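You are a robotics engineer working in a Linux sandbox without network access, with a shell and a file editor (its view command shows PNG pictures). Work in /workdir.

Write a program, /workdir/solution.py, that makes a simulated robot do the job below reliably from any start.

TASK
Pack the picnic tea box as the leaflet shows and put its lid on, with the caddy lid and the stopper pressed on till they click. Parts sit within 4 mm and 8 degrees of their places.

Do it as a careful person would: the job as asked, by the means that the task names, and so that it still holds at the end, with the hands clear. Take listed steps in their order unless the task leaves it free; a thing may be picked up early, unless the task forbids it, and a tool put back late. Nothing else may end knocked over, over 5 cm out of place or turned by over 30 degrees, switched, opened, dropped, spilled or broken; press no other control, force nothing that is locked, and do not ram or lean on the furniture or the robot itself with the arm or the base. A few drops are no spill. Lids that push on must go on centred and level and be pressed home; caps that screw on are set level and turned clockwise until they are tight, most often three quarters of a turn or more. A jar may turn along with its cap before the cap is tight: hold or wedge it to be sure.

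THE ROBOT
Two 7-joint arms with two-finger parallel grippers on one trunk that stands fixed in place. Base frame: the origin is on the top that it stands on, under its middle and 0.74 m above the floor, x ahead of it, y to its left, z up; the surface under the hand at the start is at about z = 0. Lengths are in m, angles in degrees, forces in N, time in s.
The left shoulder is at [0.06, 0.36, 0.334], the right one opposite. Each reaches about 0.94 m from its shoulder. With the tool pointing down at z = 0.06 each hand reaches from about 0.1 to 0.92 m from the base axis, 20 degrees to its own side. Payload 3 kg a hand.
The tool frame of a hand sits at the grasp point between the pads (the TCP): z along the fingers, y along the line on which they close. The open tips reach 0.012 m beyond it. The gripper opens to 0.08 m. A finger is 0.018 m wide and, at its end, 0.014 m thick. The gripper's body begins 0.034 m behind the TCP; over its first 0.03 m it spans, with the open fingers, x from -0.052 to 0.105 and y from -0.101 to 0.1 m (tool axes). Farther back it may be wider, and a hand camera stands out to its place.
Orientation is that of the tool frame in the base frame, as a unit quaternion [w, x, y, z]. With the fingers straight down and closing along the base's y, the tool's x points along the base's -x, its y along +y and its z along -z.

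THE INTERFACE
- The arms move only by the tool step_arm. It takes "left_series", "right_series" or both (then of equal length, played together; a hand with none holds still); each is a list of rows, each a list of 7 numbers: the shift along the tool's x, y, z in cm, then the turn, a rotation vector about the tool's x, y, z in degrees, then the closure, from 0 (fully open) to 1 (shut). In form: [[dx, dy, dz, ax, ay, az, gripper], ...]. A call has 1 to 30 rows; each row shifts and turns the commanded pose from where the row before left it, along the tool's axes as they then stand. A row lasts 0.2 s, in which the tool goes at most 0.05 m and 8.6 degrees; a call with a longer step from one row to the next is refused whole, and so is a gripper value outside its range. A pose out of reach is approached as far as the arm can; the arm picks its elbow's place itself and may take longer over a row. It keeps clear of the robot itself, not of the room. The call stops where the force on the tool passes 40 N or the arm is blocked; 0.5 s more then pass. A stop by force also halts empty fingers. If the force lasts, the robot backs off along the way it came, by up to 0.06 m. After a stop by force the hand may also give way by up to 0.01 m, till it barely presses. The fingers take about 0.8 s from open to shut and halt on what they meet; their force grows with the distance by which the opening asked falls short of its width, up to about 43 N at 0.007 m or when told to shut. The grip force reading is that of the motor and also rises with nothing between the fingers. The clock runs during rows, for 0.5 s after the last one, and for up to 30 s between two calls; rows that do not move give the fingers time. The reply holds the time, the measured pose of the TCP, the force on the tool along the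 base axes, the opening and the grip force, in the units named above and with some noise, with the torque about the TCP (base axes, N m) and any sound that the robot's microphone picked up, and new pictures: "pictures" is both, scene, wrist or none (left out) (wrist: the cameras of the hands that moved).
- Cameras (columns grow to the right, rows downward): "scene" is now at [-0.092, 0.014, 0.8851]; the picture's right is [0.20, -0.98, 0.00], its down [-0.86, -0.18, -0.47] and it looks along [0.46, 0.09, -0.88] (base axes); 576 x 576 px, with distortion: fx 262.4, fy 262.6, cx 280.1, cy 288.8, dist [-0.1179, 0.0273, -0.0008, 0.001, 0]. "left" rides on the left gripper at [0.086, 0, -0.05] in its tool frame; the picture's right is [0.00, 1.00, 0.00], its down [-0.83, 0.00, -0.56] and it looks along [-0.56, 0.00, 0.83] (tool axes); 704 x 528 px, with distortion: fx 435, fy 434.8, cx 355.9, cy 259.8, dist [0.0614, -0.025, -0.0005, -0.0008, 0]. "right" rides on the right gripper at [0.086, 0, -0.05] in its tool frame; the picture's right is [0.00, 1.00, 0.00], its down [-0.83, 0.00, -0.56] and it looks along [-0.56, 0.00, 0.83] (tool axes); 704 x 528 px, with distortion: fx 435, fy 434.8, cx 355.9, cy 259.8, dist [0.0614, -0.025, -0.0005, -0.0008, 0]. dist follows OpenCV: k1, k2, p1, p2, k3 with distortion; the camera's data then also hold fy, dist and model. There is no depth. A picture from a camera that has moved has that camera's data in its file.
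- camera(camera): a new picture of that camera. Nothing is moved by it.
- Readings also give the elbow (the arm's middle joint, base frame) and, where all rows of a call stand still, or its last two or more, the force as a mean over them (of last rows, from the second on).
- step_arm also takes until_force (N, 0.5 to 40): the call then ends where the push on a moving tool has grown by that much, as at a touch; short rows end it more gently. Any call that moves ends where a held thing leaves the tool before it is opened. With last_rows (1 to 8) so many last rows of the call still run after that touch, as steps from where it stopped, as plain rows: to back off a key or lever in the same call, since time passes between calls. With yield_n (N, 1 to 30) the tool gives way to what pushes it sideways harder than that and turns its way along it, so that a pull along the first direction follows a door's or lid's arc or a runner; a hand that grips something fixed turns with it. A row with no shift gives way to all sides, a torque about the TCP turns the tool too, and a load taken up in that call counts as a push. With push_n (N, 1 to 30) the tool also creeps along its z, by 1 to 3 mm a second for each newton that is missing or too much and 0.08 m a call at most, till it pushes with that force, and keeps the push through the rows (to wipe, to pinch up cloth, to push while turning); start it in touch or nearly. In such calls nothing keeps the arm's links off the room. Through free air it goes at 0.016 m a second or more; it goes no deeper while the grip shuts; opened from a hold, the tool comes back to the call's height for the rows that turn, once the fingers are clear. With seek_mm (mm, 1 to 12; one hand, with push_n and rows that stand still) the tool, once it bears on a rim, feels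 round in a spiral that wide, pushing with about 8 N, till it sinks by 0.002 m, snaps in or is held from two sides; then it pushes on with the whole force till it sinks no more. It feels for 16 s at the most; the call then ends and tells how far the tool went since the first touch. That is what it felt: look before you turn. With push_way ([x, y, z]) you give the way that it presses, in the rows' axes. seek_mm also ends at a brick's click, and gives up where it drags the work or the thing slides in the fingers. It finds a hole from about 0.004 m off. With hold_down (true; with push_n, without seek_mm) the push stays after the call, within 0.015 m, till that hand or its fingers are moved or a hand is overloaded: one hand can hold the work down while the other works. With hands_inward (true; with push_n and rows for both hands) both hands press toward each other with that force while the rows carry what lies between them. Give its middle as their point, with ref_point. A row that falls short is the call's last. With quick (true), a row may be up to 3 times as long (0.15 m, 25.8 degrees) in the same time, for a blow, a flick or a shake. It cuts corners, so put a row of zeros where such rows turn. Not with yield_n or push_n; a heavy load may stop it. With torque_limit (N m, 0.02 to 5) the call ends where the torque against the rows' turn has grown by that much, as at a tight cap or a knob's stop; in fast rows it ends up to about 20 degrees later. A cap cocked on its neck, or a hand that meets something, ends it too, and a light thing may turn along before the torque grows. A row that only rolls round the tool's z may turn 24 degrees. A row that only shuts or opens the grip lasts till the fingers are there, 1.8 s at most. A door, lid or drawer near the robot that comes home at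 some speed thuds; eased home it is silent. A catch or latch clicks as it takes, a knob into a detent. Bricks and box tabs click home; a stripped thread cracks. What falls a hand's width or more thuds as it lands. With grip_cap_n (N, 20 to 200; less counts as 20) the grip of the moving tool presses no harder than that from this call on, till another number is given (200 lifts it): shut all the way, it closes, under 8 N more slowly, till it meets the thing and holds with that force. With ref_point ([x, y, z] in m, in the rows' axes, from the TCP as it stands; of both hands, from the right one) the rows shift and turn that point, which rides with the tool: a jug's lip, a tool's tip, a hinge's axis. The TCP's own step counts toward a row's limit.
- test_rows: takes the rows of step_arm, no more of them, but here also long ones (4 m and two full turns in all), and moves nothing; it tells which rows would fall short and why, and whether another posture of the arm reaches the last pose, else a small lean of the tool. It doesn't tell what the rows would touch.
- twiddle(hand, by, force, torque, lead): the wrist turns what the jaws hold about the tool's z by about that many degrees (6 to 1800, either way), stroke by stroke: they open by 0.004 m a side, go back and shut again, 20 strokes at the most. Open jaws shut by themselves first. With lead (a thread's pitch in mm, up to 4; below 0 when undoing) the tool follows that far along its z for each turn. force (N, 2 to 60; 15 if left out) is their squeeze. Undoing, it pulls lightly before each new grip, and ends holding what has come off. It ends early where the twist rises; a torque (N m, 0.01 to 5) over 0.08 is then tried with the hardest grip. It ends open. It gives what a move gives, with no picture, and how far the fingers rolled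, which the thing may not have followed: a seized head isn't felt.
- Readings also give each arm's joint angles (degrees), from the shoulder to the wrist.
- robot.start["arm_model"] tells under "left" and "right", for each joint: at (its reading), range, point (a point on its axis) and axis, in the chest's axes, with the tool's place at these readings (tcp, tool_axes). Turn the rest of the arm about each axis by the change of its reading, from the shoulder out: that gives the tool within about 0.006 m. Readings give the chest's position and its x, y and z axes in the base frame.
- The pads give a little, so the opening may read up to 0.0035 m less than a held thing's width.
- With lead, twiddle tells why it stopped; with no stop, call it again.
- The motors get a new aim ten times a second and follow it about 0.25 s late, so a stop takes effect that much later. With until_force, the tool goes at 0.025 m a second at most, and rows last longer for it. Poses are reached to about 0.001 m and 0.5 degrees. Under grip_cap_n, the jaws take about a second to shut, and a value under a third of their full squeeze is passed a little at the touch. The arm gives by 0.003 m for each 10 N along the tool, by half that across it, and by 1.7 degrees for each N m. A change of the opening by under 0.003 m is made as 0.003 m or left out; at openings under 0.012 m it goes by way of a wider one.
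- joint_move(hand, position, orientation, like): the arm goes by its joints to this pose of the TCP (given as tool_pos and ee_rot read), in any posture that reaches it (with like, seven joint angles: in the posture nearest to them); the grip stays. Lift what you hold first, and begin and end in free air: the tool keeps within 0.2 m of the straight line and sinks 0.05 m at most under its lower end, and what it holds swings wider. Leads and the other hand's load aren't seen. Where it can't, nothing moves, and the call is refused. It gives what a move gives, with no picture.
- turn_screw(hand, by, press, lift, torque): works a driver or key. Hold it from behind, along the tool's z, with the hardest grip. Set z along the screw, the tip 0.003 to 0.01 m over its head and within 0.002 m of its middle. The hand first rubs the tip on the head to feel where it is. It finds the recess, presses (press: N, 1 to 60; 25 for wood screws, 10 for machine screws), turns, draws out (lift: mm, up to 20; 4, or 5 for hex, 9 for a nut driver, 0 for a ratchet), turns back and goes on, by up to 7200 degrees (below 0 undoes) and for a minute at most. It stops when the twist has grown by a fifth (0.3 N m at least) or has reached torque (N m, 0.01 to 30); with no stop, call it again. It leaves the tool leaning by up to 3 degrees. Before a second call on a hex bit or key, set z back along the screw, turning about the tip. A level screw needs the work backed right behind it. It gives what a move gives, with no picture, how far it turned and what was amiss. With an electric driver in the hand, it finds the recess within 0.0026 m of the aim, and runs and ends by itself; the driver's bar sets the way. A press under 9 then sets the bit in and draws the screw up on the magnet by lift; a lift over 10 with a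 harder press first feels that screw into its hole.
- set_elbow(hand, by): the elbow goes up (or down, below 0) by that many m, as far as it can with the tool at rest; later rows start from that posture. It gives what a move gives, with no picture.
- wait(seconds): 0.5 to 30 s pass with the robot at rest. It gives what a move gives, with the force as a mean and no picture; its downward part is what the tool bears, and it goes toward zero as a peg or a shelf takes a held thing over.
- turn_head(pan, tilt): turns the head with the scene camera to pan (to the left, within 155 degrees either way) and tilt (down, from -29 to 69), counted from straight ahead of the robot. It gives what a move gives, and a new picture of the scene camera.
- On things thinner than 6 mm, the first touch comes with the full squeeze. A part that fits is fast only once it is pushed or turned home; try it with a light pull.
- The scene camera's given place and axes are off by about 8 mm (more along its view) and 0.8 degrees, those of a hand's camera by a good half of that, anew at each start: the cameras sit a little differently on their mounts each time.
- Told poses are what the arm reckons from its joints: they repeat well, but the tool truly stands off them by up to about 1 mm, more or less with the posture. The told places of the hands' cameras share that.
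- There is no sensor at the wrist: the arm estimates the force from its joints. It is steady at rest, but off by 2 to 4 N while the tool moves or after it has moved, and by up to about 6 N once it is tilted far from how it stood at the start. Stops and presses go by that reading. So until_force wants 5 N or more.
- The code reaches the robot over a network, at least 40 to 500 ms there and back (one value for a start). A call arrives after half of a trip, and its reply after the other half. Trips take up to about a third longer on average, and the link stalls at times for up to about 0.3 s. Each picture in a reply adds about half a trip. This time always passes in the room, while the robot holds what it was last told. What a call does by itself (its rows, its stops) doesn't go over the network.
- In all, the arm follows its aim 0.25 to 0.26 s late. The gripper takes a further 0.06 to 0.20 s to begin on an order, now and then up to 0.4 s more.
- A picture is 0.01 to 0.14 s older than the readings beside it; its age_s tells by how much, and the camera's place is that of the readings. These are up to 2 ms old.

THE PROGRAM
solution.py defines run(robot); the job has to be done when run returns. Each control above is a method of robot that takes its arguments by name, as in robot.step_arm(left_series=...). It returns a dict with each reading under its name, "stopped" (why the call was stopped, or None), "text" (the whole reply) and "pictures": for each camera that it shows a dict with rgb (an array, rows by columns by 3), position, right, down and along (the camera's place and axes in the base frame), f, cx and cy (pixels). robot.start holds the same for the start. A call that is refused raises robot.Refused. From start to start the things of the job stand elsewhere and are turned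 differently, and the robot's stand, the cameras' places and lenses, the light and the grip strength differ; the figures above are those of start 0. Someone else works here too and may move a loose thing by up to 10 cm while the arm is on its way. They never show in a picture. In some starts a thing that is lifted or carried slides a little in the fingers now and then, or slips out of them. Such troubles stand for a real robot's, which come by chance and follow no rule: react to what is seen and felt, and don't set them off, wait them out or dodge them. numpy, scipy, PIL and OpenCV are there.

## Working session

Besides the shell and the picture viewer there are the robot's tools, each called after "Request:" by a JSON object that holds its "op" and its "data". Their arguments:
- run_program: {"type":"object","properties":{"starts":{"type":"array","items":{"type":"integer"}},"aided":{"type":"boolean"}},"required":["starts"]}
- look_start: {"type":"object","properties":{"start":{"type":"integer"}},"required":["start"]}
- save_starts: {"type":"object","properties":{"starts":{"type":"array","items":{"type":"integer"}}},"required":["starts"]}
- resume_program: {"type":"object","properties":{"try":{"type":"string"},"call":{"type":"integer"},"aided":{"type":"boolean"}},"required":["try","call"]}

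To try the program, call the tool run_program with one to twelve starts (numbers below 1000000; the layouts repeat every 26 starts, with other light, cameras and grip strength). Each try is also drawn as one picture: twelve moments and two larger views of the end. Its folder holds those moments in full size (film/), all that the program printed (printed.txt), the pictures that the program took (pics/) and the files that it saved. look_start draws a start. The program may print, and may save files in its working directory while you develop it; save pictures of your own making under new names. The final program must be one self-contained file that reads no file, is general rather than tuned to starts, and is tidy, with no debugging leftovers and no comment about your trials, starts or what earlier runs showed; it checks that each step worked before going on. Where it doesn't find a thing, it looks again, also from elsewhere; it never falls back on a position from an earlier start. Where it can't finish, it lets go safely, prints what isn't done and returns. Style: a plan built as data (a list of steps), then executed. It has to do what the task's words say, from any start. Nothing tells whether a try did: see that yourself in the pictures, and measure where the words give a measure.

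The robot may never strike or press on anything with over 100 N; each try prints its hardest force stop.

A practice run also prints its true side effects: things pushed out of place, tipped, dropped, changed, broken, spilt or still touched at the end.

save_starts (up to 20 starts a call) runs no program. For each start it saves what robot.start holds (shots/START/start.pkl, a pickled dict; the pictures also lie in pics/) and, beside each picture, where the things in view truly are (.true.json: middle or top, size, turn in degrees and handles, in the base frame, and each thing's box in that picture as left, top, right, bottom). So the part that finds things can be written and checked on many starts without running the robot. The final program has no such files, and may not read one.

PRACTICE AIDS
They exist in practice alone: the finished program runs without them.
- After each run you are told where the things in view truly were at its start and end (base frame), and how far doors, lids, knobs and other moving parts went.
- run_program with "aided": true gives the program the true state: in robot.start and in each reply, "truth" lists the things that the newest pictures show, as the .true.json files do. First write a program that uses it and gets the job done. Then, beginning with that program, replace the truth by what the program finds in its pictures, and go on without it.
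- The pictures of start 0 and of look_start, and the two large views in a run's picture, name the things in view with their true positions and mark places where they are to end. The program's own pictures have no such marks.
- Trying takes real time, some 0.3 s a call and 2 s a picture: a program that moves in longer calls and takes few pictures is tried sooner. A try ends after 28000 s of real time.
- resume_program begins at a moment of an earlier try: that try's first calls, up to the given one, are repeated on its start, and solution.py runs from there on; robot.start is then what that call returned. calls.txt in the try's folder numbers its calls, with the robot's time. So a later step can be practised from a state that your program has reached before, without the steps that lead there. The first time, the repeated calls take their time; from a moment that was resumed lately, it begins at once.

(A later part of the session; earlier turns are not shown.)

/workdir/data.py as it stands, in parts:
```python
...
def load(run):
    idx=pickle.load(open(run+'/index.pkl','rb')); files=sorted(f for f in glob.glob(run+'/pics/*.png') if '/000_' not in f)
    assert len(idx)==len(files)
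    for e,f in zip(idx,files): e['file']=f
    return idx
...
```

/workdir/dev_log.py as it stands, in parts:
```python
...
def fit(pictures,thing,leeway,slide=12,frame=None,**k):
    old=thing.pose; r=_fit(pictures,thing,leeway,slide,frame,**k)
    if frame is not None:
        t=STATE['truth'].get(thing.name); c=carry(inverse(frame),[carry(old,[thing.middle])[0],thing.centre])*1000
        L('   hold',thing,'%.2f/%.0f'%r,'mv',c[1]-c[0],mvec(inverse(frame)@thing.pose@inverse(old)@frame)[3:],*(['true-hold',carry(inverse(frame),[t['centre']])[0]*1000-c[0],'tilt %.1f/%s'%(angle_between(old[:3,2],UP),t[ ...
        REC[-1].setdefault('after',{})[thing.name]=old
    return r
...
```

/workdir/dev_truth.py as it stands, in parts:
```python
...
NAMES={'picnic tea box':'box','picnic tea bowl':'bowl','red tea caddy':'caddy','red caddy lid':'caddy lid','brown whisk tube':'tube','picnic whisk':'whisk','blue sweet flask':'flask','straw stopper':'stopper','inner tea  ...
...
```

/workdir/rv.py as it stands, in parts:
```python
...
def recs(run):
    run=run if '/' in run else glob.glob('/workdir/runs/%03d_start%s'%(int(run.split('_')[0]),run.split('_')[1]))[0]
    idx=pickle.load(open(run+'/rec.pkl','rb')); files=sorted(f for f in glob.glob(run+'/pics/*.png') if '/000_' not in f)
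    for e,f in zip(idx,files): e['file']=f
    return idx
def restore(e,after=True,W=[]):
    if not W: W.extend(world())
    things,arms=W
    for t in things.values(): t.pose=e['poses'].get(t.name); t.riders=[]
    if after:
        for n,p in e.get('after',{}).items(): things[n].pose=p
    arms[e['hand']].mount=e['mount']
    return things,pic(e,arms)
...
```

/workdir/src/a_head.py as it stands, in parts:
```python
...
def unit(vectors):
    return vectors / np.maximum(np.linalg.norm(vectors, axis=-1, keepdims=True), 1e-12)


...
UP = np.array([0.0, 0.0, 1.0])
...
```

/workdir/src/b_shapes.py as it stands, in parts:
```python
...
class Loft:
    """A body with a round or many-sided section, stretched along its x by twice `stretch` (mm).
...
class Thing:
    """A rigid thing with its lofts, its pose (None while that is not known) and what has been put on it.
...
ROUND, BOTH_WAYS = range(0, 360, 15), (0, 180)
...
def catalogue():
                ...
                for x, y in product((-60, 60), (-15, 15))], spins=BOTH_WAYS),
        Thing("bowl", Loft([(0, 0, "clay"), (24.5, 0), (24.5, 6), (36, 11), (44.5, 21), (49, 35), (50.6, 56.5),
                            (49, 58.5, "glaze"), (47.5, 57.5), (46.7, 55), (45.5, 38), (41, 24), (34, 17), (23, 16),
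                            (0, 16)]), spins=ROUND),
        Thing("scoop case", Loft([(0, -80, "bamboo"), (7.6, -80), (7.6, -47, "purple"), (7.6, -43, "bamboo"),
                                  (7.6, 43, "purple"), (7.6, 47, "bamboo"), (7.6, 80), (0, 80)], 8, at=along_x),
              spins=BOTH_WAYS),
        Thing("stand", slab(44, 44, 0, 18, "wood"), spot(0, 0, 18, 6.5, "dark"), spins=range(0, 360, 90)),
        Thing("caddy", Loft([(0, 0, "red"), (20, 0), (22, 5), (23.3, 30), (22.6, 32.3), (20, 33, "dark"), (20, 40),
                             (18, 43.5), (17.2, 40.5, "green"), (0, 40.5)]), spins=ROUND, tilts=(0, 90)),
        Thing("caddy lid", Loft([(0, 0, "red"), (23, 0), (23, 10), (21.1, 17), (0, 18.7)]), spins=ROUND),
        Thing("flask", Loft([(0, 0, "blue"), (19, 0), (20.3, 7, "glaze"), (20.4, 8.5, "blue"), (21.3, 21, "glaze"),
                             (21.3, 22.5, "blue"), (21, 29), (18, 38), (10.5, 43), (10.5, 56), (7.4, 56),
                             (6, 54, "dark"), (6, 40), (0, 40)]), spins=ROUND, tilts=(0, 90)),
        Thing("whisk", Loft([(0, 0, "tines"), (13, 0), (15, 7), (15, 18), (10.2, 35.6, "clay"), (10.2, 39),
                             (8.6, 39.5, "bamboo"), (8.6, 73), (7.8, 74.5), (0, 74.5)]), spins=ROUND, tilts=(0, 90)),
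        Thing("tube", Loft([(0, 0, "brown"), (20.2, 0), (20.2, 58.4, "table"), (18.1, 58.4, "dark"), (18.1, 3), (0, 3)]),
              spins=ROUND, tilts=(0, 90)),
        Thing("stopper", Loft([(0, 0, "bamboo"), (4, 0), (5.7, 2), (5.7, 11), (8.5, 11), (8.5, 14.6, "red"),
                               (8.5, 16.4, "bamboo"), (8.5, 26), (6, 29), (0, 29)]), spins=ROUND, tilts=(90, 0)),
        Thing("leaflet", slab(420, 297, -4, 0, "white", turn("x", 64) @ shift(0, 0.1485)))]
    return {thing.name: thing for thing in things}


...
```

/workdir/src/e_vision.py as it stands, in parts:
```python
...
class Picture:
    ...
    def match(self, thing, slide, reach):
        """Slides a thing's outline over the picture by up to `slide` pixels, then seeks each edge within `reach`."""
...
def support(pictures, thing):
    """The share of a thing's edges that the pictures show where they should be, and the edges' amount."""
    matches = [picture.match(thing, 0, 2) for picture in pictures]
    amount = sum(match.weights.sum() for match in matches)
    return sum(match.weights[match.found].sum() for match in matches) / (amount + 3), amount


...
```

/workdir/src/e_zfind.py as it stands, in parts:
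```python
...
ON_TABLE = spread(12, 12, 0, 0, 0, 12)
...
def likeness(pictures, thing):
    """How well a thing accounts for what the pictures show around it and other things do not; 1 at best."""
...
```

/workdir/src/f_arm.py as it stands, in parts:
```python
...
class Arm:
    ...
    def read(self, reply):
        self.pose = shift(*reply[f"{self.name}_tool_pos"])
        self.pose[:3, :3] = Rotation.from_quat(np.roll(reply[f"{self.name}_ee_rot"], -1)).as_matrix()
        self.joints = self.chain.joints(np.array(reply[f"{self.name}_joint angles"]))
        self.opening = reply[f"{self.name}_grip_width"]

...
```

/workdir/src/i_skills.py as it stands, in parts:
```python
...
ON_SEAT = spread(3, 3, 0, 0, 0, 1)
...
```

View /workdir/tmp/a.png

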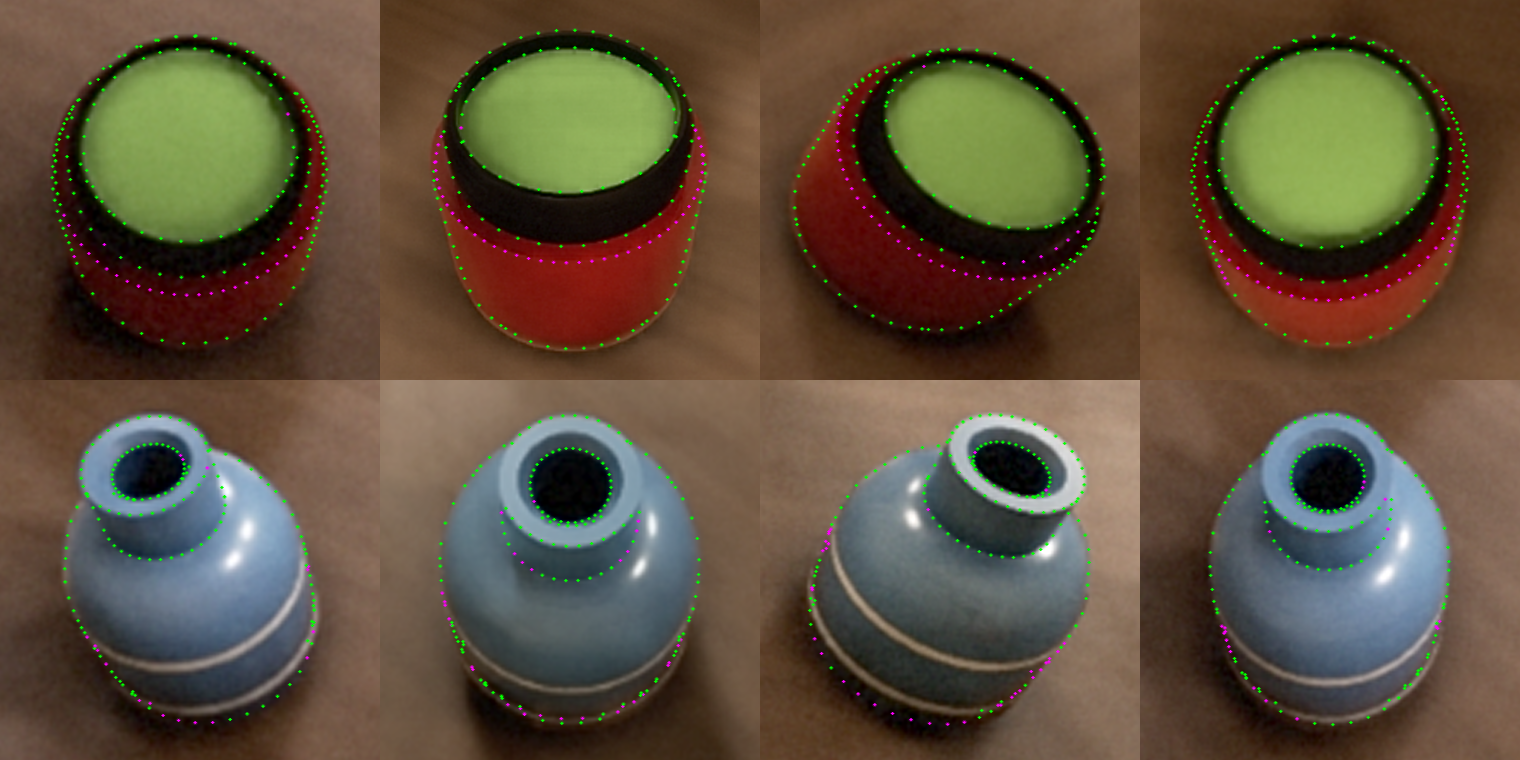

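```bash
cd /workdir; python - <<'E'
p='src/b_shapes.py'; s=open(p).read()
a=s.index('        Thing("caddy", Loft'); b=s.index('        Thing("caddy lid"')
s=s[:a]+'''        Thing("caddy", Loft([(0, 0, "red"), (19.5, 0.5), (22, 5.5), (23.2, 31), (22, 33), (20, 33.8, "dark"), (20, 40.3),
                             (18, 44), (17.2, 41, "green"), (0, 41), ]), spins=ROUND, tilts=(0, 90)),
'''.replace('(0, 41), ]','(0, 41)]').replace('(19.5, 0.5)','(19, 0)')+s[b:]
a=s.index('        Thing("flask", Loft'); b=s.index('        Thing("whisk"')
s=s[:a]+'''        Thing("flask", Loft([(0, 0, "blue"), (18.3, 0), (19.5, 8), (20.9, 29.5), (17.9, 38.8), (10.5, 43.5), (10.5, 56.3),
                             (7.3, 56.3), (6.3, 54.2, "dark"), (6, 40), (0, 40)]), spins=ROUND, tilts=(0, 90)),
'''+s[b:]
s=s.replace('(0, 74.5)]), spins=ROUND, tilts=(0, 90))','(0, 74.5)]), spins=ROUND, tilts=(0, 97))')
open(p,'w').write(s)
E
cat > t_looks.py <<'E'
from rv import *
import collections
np.set_printoptions(precision=1)
D=collections.defaultdict(list)
runs=[r for a in sys.argv[1].split(',') for r in sorted(glob.glob('/workdir/runs/%03d_start*'%int(a)))]
for r in runs[int(sys.argv[2])::2]:
    for e in recs(r):
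        for name in e.get('after',{}):
            t=[t for t in e['truth'] if NAMES[t['name']]==name]
            if not t or e['load']==name: continue
            things,p=restore(e,False); th=things[name]
            if th.pose is None or np.linalg.norm(th.centre-t[0]['centre'])>0.015 or support([p],th)[1]<12: continue
            s=fit([p],th,ON_TABLE if th.pose[2,3]<0.001 or name=='stopper' and th.pose[2,2]<.5 else ON_SEAT)[0]; l=likeness([p],th)
            way=unit(e['tool'][:3,0]*[1,1,0]); d=(th.centre-t[0]['centre'])*1000
            D[name,'low' if e['tool'][2,3]<0.17 else 'high','in' if t[0]['foot_top_z'][0]>0.004 else 'table',e['load'] or ''].append((d@way,d@np.cross(UP,way),s,l))
pickle.dump(dict(D),open('tmp/looks%s.pkl'%sys.argv[2],'wb'))
E
cat > t_looks2.py <<'E'
import pickle,numpy as np,collections
np.set_printoptions(precision=1,suppress=True)
D=collections.defaultdict(list)
for k in '01':
    for a,b in pickle.load(open('tmp/looks%s.pkl'%k,'rb')).items(): D[a]+=b
for k in sorted(D):
    v=np.array(D[k]); print(*k,len(v),'mean',v.mean(0)[:2],'sd',v.std(0)[:2],'max %.1f'%np.linalg.norm(v[:,:2],axis=1).max(),'sup %.2f like %.2f sum %.2f'%(v[:,2].min(),v[:,3].min(),(v[:,2]+v[:,3]).min()))
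E
export OMP_NUM_THREADS=1; (python t_looks.py 11,12 0 & python t_looks.py 11,12 1; wait); python t_looks2.py; grep -h -B4 "refit.*False sup 0.0[12]" runs/01[012]_*/log.txt | cut -c1-100
```

```text
bowl high in  6 mean [ 0.4 -0.1] sd [0.6 0.3] max 1.6 sup 0.74 like 0.75 sum 1.53
bowl high in caddy 4 mean [ 0.4 -0.5] sd [0.5 0.9] max 2.1 sup 0.77 like 0.75 sum 1.51
bowl high table  12 mean [0.2 0.6] sd [0.3 0.9] max 2.3 sup 0.84 like 0.43 sum 1.29
bowl low in  4 mean [1.8 0.5] sd [0.9 0.6] max 3.2 sup 0.47 like 0.66 sum 1.19
bowl low in caddy 8 mean [ 1.6 -0.9] sd [1.6 1. ] max 4.8 sup 0.16 like 0.25 sum 0.61
bowl low table  12 mean [0.1 0.4] sd [0.4 0.8] max 2.1 sup 0.65 like 0.43 sum 1.12
box high table  51 mean [-0.1  0.1] sd [0.6 0.7] max 2.5 sup 0.66 like 0.01 sum 0.94
box high table bowl 16 mean [ 0.2 -0.1] sd [0.7 0.3] max 1.7 sup 0.61 like 0.56 sum 1.21
box high table caddy 10 mean [0.4 0.1] sd [1.1 0.6] max 2.9 sup 0.59 like 0.48 sum 1.15
box high table caddy lid 18 mean [-0.2 -0.1] sd [0.4 0.5] max 1.6 sup 0.66 like 0.31 sum 1.00
box high table flask 14 mean [-0.   0.4] sd [0.5 0.8] max 2.4 sup 0.61 like 0.35 sum 0.98
box high table stopper 9 mean [0.2 0.1] sd [0.3 0.3] max 0.6 sup 0.65 like 0.55 sum 1.29
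box high table tube 18 mean [-0.2  0.8] sd [0.5 1. ] max 2.4 sup 0.61 like 0.50 sum 1.17
box high table whisk 8 mean [-0.5 -0.2] sd [0.6 0.4] max 1.7 sup 0.76 like 0.37 sum 1.17
box low table bowl 8 mean [ 0.  -0.7] sd [0.9 1. ] max 2.5 sup 0.29 like 0.37 sum 0.80
box low table caddy 8 mean [1.3 0.6] sd [1.9 1.4] max 5.4 sup 0.25 like 0.40 sum 0.65
box low table caddy lid 12 mean [-0.1 -0.2] sd [0.5 0.8] max 2.3 sup 0.41 like 0.27 sum 0.70
box low table flask 4 mean [0.3 0.8] sd [0.5 0.3] max 1.6 sup 0.47 like 0.47 sum 0.95
box low table stopper 6 mean [-0.4 -0. ] sd [0.6 0.3] max 1.1 sup 0.57 like 0.51 sum 1.07
box low table tube 6 mean [-0.5  0.3] sd [0.2 0.9] max 1.6 sup 0.39 like 0.50 sum 0.90
box low table whisk 6 mean [-0.4 -0.1] sd [0.5 0.5] max 1.3 sup 0.75 like 0.43 sum 1.19
caddy high in  12 mean [-3.1 -0.3] sd [3.5 0.5] max 8.3 sup 0.00 like 0.00 sum 0.00
caddy high in caddy lid 16 mean [-0.  -0.1] sd [0.6 0.5] max 1.4 sup 0.64 like 0.25 sum 0.94
caddy high table  10 mean [-0.2  0.2] sd [0.4 0.4] max 1.0 sup 0.93 like 0.73 sum 1.68
caddy low in  4 mean [0.9 0.1] sd [1.3 0.5] max 2.5 sup 0.49 like 0.44 sum 0.93
caddy low in caddy lid 14 mean [-0.6 -0.2] sd [0.8 0.4] max 2.2 sup 0.48 like 0.31 sum 0.87
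caddy low table  10 mean [ 0.2 -0. ] sd [0.9 0.4] max 1.8 sup 0.69 like 0.68 sum 1.41
caddy lid high in  11 mean [-1.   0.1] sd [1.8 0.4] max 5.0 sup 0.57 like 0.54 sum 1.11
caddy lid high table  14 mean [-0.4  0.2] sd [0.9 0.4] max 2.0 sup 0.80 like 0.59 sum 1.39
caddy lid low in  5 mean [-4.7 -0.1] sd [4.7 1.4] max 12.2 sup 0.54 like 0.58 sum 1.12
caddy lid low table  14 mean [-0.5 -0. ] sd [0.9 0.4] max 2.1 sup 0.74 like 0.47 sum 1.21
flask high in  8 mean [-0.2 -0.2] sd [0.3 0.6] max 1.5 sup 0.60 like 0.07 sum 0.67
flask high in stopper 7 mean [-0.2 -0.1] sd [0.4 0.5] max 0.8 sup 0.78 like 0.23 sum 1.02
flask high table  8 mean [0.1 0.6] sd [0.4 1. ] max 2.3 sup 0.89 like 0.55 sum 1.45
flask low in  2 mean [0.8 0.4] sd [0.3 0.1] max 1.1 sup 0.78 like 0.34 sum 1.12
flask low in stopper 6 mean [-0.6  0.6] sd [1.  1.5] max 4.8 sup 0.21 like 0.19 sum 0.61
flask low table  8 mean [0.  0.2] sd [0.4 0.8] max 1.8 sup 0.82 like 0.49 sum 1.35
lid high in  2 mean [-0.2  0.1] sd [0.6 0.5] max 1.0 sup 0.92 like 0.52 sum 1.51
lid high table  11 mean [ 0.2 -0.7] sd [0.3 0.3] max 1.2 sup 0.93 like 0.71 sum 1.69
lid low table  11 mean [-0.1  0.1] sd [0.6 0.4] max 1.5 sup 0.65 like 0.61 sum 1.41
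scoop case high in  3 mean [-0.9 -0.2] sd [0.3 0.1] max 1.3 sup 0.41 like 0.00 sum 0.43
scoop case high table  7 mean [-0.2 -0.2] sd [0.3 0.3] max 0.8 sup 0.93 like 0.67 sum 1.61
scoop case low table  7 mean [-0.5 -0.1] sd [0.3 0.2] max 1.2 sup 0.76 like 0.50 sum 1.42
stopper high in  14 mean [-0.4 -3.2] sd [1.2 3.6] max 12.1 sup 0.22 like 0.38 sum 0.83
stopper high table  11 mean [-0.3  0.3] sd [0.5 0.6] max 1.3 sup 0.87 like 0.44 sum 1.38
stopper low in  6 mean [-0.6 -0.1] sd [0.4 0.7] max 1.5 sup 0.58 like 0.62 sum 1.37
stopper low table  8 mean [-0.7  0.2] sd [0.9 0.9] max 2.3 sup 0.68 like 0.00 sum 0.69
tray high in  18 mean [0.6 0.6] sd [1.7 1.4] max 7.8 sup 0.56 like 0.16 sum 0.72
tray high in scoop case 6 mean [-0.5  0. ] sd [0.2 0.4] max 1.0 sup 0.77 like 0.29 sum 1.12
tray high table  12 mean [-0.2  0.1] sd [0.6 0.9] max 2.7 sup 0.85 like 0.46 sum 1.37
tray low in  2 mean [0.1 0.2] sd [0.  0.1] max 0.3 sup 0.45 like 0.81 sum 1.26
tray low table  12 mean [-0.2  0.1] sd [0.6 0.6] max 2.1 sup 0.73 like 0.17 sum 0.90
tube high in  11 mean [-0.4  0.2] sd [0.5 0.6] max 2.0 sup 0.73 like 0.10 sum 0.85
tube high in whisk 8 mean [-0.4 -0.2] sd [0.6 0.2] max 1.3 sup 0.78 like 0.14 sum 0.95
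tube high table  10 mean [-0.3  0.4] sd [0.7 0.7] max 1.9 sup 0.64 like 0.66 sum 1.35
tube low in  3 mean [-2.4 -0.7] sd [1.8 0.8] max 4.9 sup 0.47 like 0.57 sum 1.05
tube low in whisk 6 mean [-0.5 -0.1] sd [0.9 0.3] max 1.6 sup 0.71 like 0.29 sum 1.05
tube low table  10 mean [-0.4  0.2] sd [0.6 0.5] max 1.5 sup 0.67 like 0.69 sum 1.36
whisk high in  5 mean [-0.8  0.2] sd [0.6 0.4] max 1.7 sup 0.55 like 0.73 sum 1.34
whisk high table  11 mean [-0.1  0.3] sd [0.8 0.3] max 1.4 sup 0.67 like 0.45 sum 1.14
whisk low in  2 mean [ 0.8 -0.2] sd [0.3 0.1] max 1.1 sup 0.64 like 0.54 sum 1.17
whisk low table  11 mean [0.2 0.3] sd [0.9 0.4] max 2.0 sup 0.47 like 0.13 sum 0.69
53 picture l
   refit bowl True sup 0.92/162 like 0.59 moved [-0.2  3.1  0. ] [ 0.   0.  -0.7] err [0.1 2.5 0.3] 
54 170s step l 6  p [ 173.  -138.3   88.7] F [ 0.5 -0.5  0.7] w 20.2 g 0  left joints allow a turn a
56 picture l
   refit bowl False sup 0.02/99 like 0.02 moved [0. 0. 0.] [ 0.  0. -0.] err [ 12.1 -70.5   0.3] til
--
126 picture r
   refit caddy lid True sup 0.87/56 like 0.84 moved [-0.   0.4  0. ] [0.  0.  2.4] err [-0.1  0.6  0
127 298s step r 8  p [ 546.1 -276.5   48.3] F [-1.2 -1.1  1.1] w 56.4 g 0   
129 picture r
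   refit caddy lid False sup 0.01/53 like 0.00 moved [0. 0. 0.] [0. 0. 0.] err [-7.1 77.6  0.4] tilt
--
205 418s join l 0  p [261.2 -82.7 199.5] F [-0.2 -2.8  0.6] w 46.0 g 37   
207 picture l
   refit caddy lid True sup 0.66/38 like 0.32 moved [ 1.5  1.3 -0.9] [-3.7 -1.  -0.5] err [3.  2.5 0
   refit box True sup 0.73/373 like 0.35 moved [-0.6  0.3  0. ] [ 0.  0. -0.] err [0.4 1.2 0. ] tilt
   refit caddy False sup 0.01/168 like 0.09 moved [0. 0. 0.] [-0. -0. -0.] err [  -0.7    2.2 -130.3
```

```bash
cd /workdir; grep -h "snap" runs/012_*/log.txt | sed -e 's/  */ /g' | cut -c1-130; ./lg 12_3 "STEP tube" "SEEK" 130 | grep -B1 PROBE | grep -v "^--"; ./lg 12_3 "STEP tray" "SEEK" 130 | grep -B1 PROBE | grep -v "^--";  python - <<'E'
import re,glob,numpy as np
A=[]
for f in glob.glob('/workdir/runs/012_*/log.txt'):
    L=open(f).read().split('\n'); offs={}
    for a,b in zip(L,L[1:]):
        m=re.match(r'\s+off \[(.*?)\]',b)
        if m and ' step ' in a: offs[int(a.split()[0])]=np.array(m.group(1).split(),float)
    A+=[np.r_[offs[n],offs[n+1]] for n in offs if n+1 in offs]
A=np.array(A); A=A[np.abs(A).max(1)<3]; print(len(A),A.std(0),[np.corrcoef(A[:,k],A[:,k+3])[0,1] for k in range(3)])
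E
```

```text
169 407s step r 12 {'until_force': 6} p [330.1 94.5 71.6] F [-1.2 0.4 -1.1] w 44.9 g 42 STOP stopped in row 12 (right hand): touch
200 495s step r 8 {'until_force': 14} p [358.2 -16.5 73.2] F [0.2 0.3 0.9] w 44.9 g 27 STOP stopped in row 8 (right hand): touch h
485 1056s step r 10 {'until_force': 22} p [ 317.6 -106. 76.6] F [-0.1 0.8 2.9] w 16.0 g 28 STOP stopped in row 10 (right hand): to
197 436s step l 8 {'until_force': 14} p [269.4 -78.8 69.9] F [-0.8 0.8 13.3] w 45.6 g 37 heard: snap 
447 880s step r 10 {'until_force': 22} p [178.9 -28.8 77.1] F [0.9 1.1 1.8] w 15.6 g 38 STOP stopped in row 10 (right hand): touch
164 349s step l 8 {'until_force': 14} p [435.8 60.3 70.1] F [-1.1 -1.5 2.9] w 45.4 g 34 STOP stopped in row 8 (left hand): touch h
439 820s step l 10 {'until_force': 22} p [505.1 133.4 76. ] F [-4.1 1.1 22.2] w 15.8 g 35 heard: snap 
173 338s step r 8 {'until_force': 14} p [ 283.5 -167.6 72.3] F [-1.3 0.1 1.8] w 44.6 g 42 STOP stopped in row 7 (right hand): touc
196 402s step r 8 {'until_force': 14} p [ 349.6 -244.1 70.8] F [-2.7 1.8 0.8] w 45.1 g 31 STOP stopped in row 8 (right hand): touc
226 484s l 10 uf6 p [177.1 -78.9 65.4] F [1. -2.7 1.3] w 4.7 g 38 STOP r6: touch 
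 PROBE tube box [1.7 -0.8] -> [1.5 0.3 3.9]
230 490s l 10 uf6 p [180.2 -79. 65.3] F [-0.6 -2.5 1. ] w 4.7 g 38 STOP r7: touch 
 PROBE tube box [-2.1 -0.4] -> [-1.8 -0. 3.8]
234 495s l 10 uf6 p [175.1 -78.2 69.5] F [0.7 -2. 1.9] w 4.7 g 38 STOP r3: touch 
 PROBE tube box [3.4 -0. ] -> [3.3 -0.1 8. ]
238 500s l 10 uf6 p [181.3 -79.1 69.4] F [-0.5 -2.3 1.2] w 4.7 g 38 STOP r3: touch 
 PROBE tube box [-3.2 -0.1] -> [-2.9 -0.1 7.9]
480 934s r 9 uf6 p [241.2 -2.5 121.4] F [2. 0.8 -1.2] w 6.6 g 38 STOP r7: touch 
 PROBE tray box [1.7 0.6] -> [1. 0.1 3.1]
484 940s r 9 uf6 p [244.1 -2.4 118.2] F [3.2 0.2 1.5] w 6.6 g 38 STOP r9: touch 
 PROBE tray box [-1.8 0.3] -> [-1.4 -0.3 0.3]
488 946s r 9 uf6 p [238.7 -1.9 121.5] F [1.8 2. 0.7] w 6.6 g 38 STOP r7: touch 
 PROBE tray box [4.4 0.2] -> [4.3 -0.1 3.2]
492 952s r 9 uf6 p [244.7 -3.4 122.1] F [1.4 3. -2.3] w 6.6 g 39 STOP r8: touch 
 PROBE tray box [-3.7 -0.1] -> [-2.3 0.2 3.4]
570 [0.45519389 0.44845839 0.47915004 0.44669854 0.45793023 0.47346961] [np.float64(-0.24932337376290511), np.float64(-0.24511016112802933), np.float64(-0.28647422419681234)]
```

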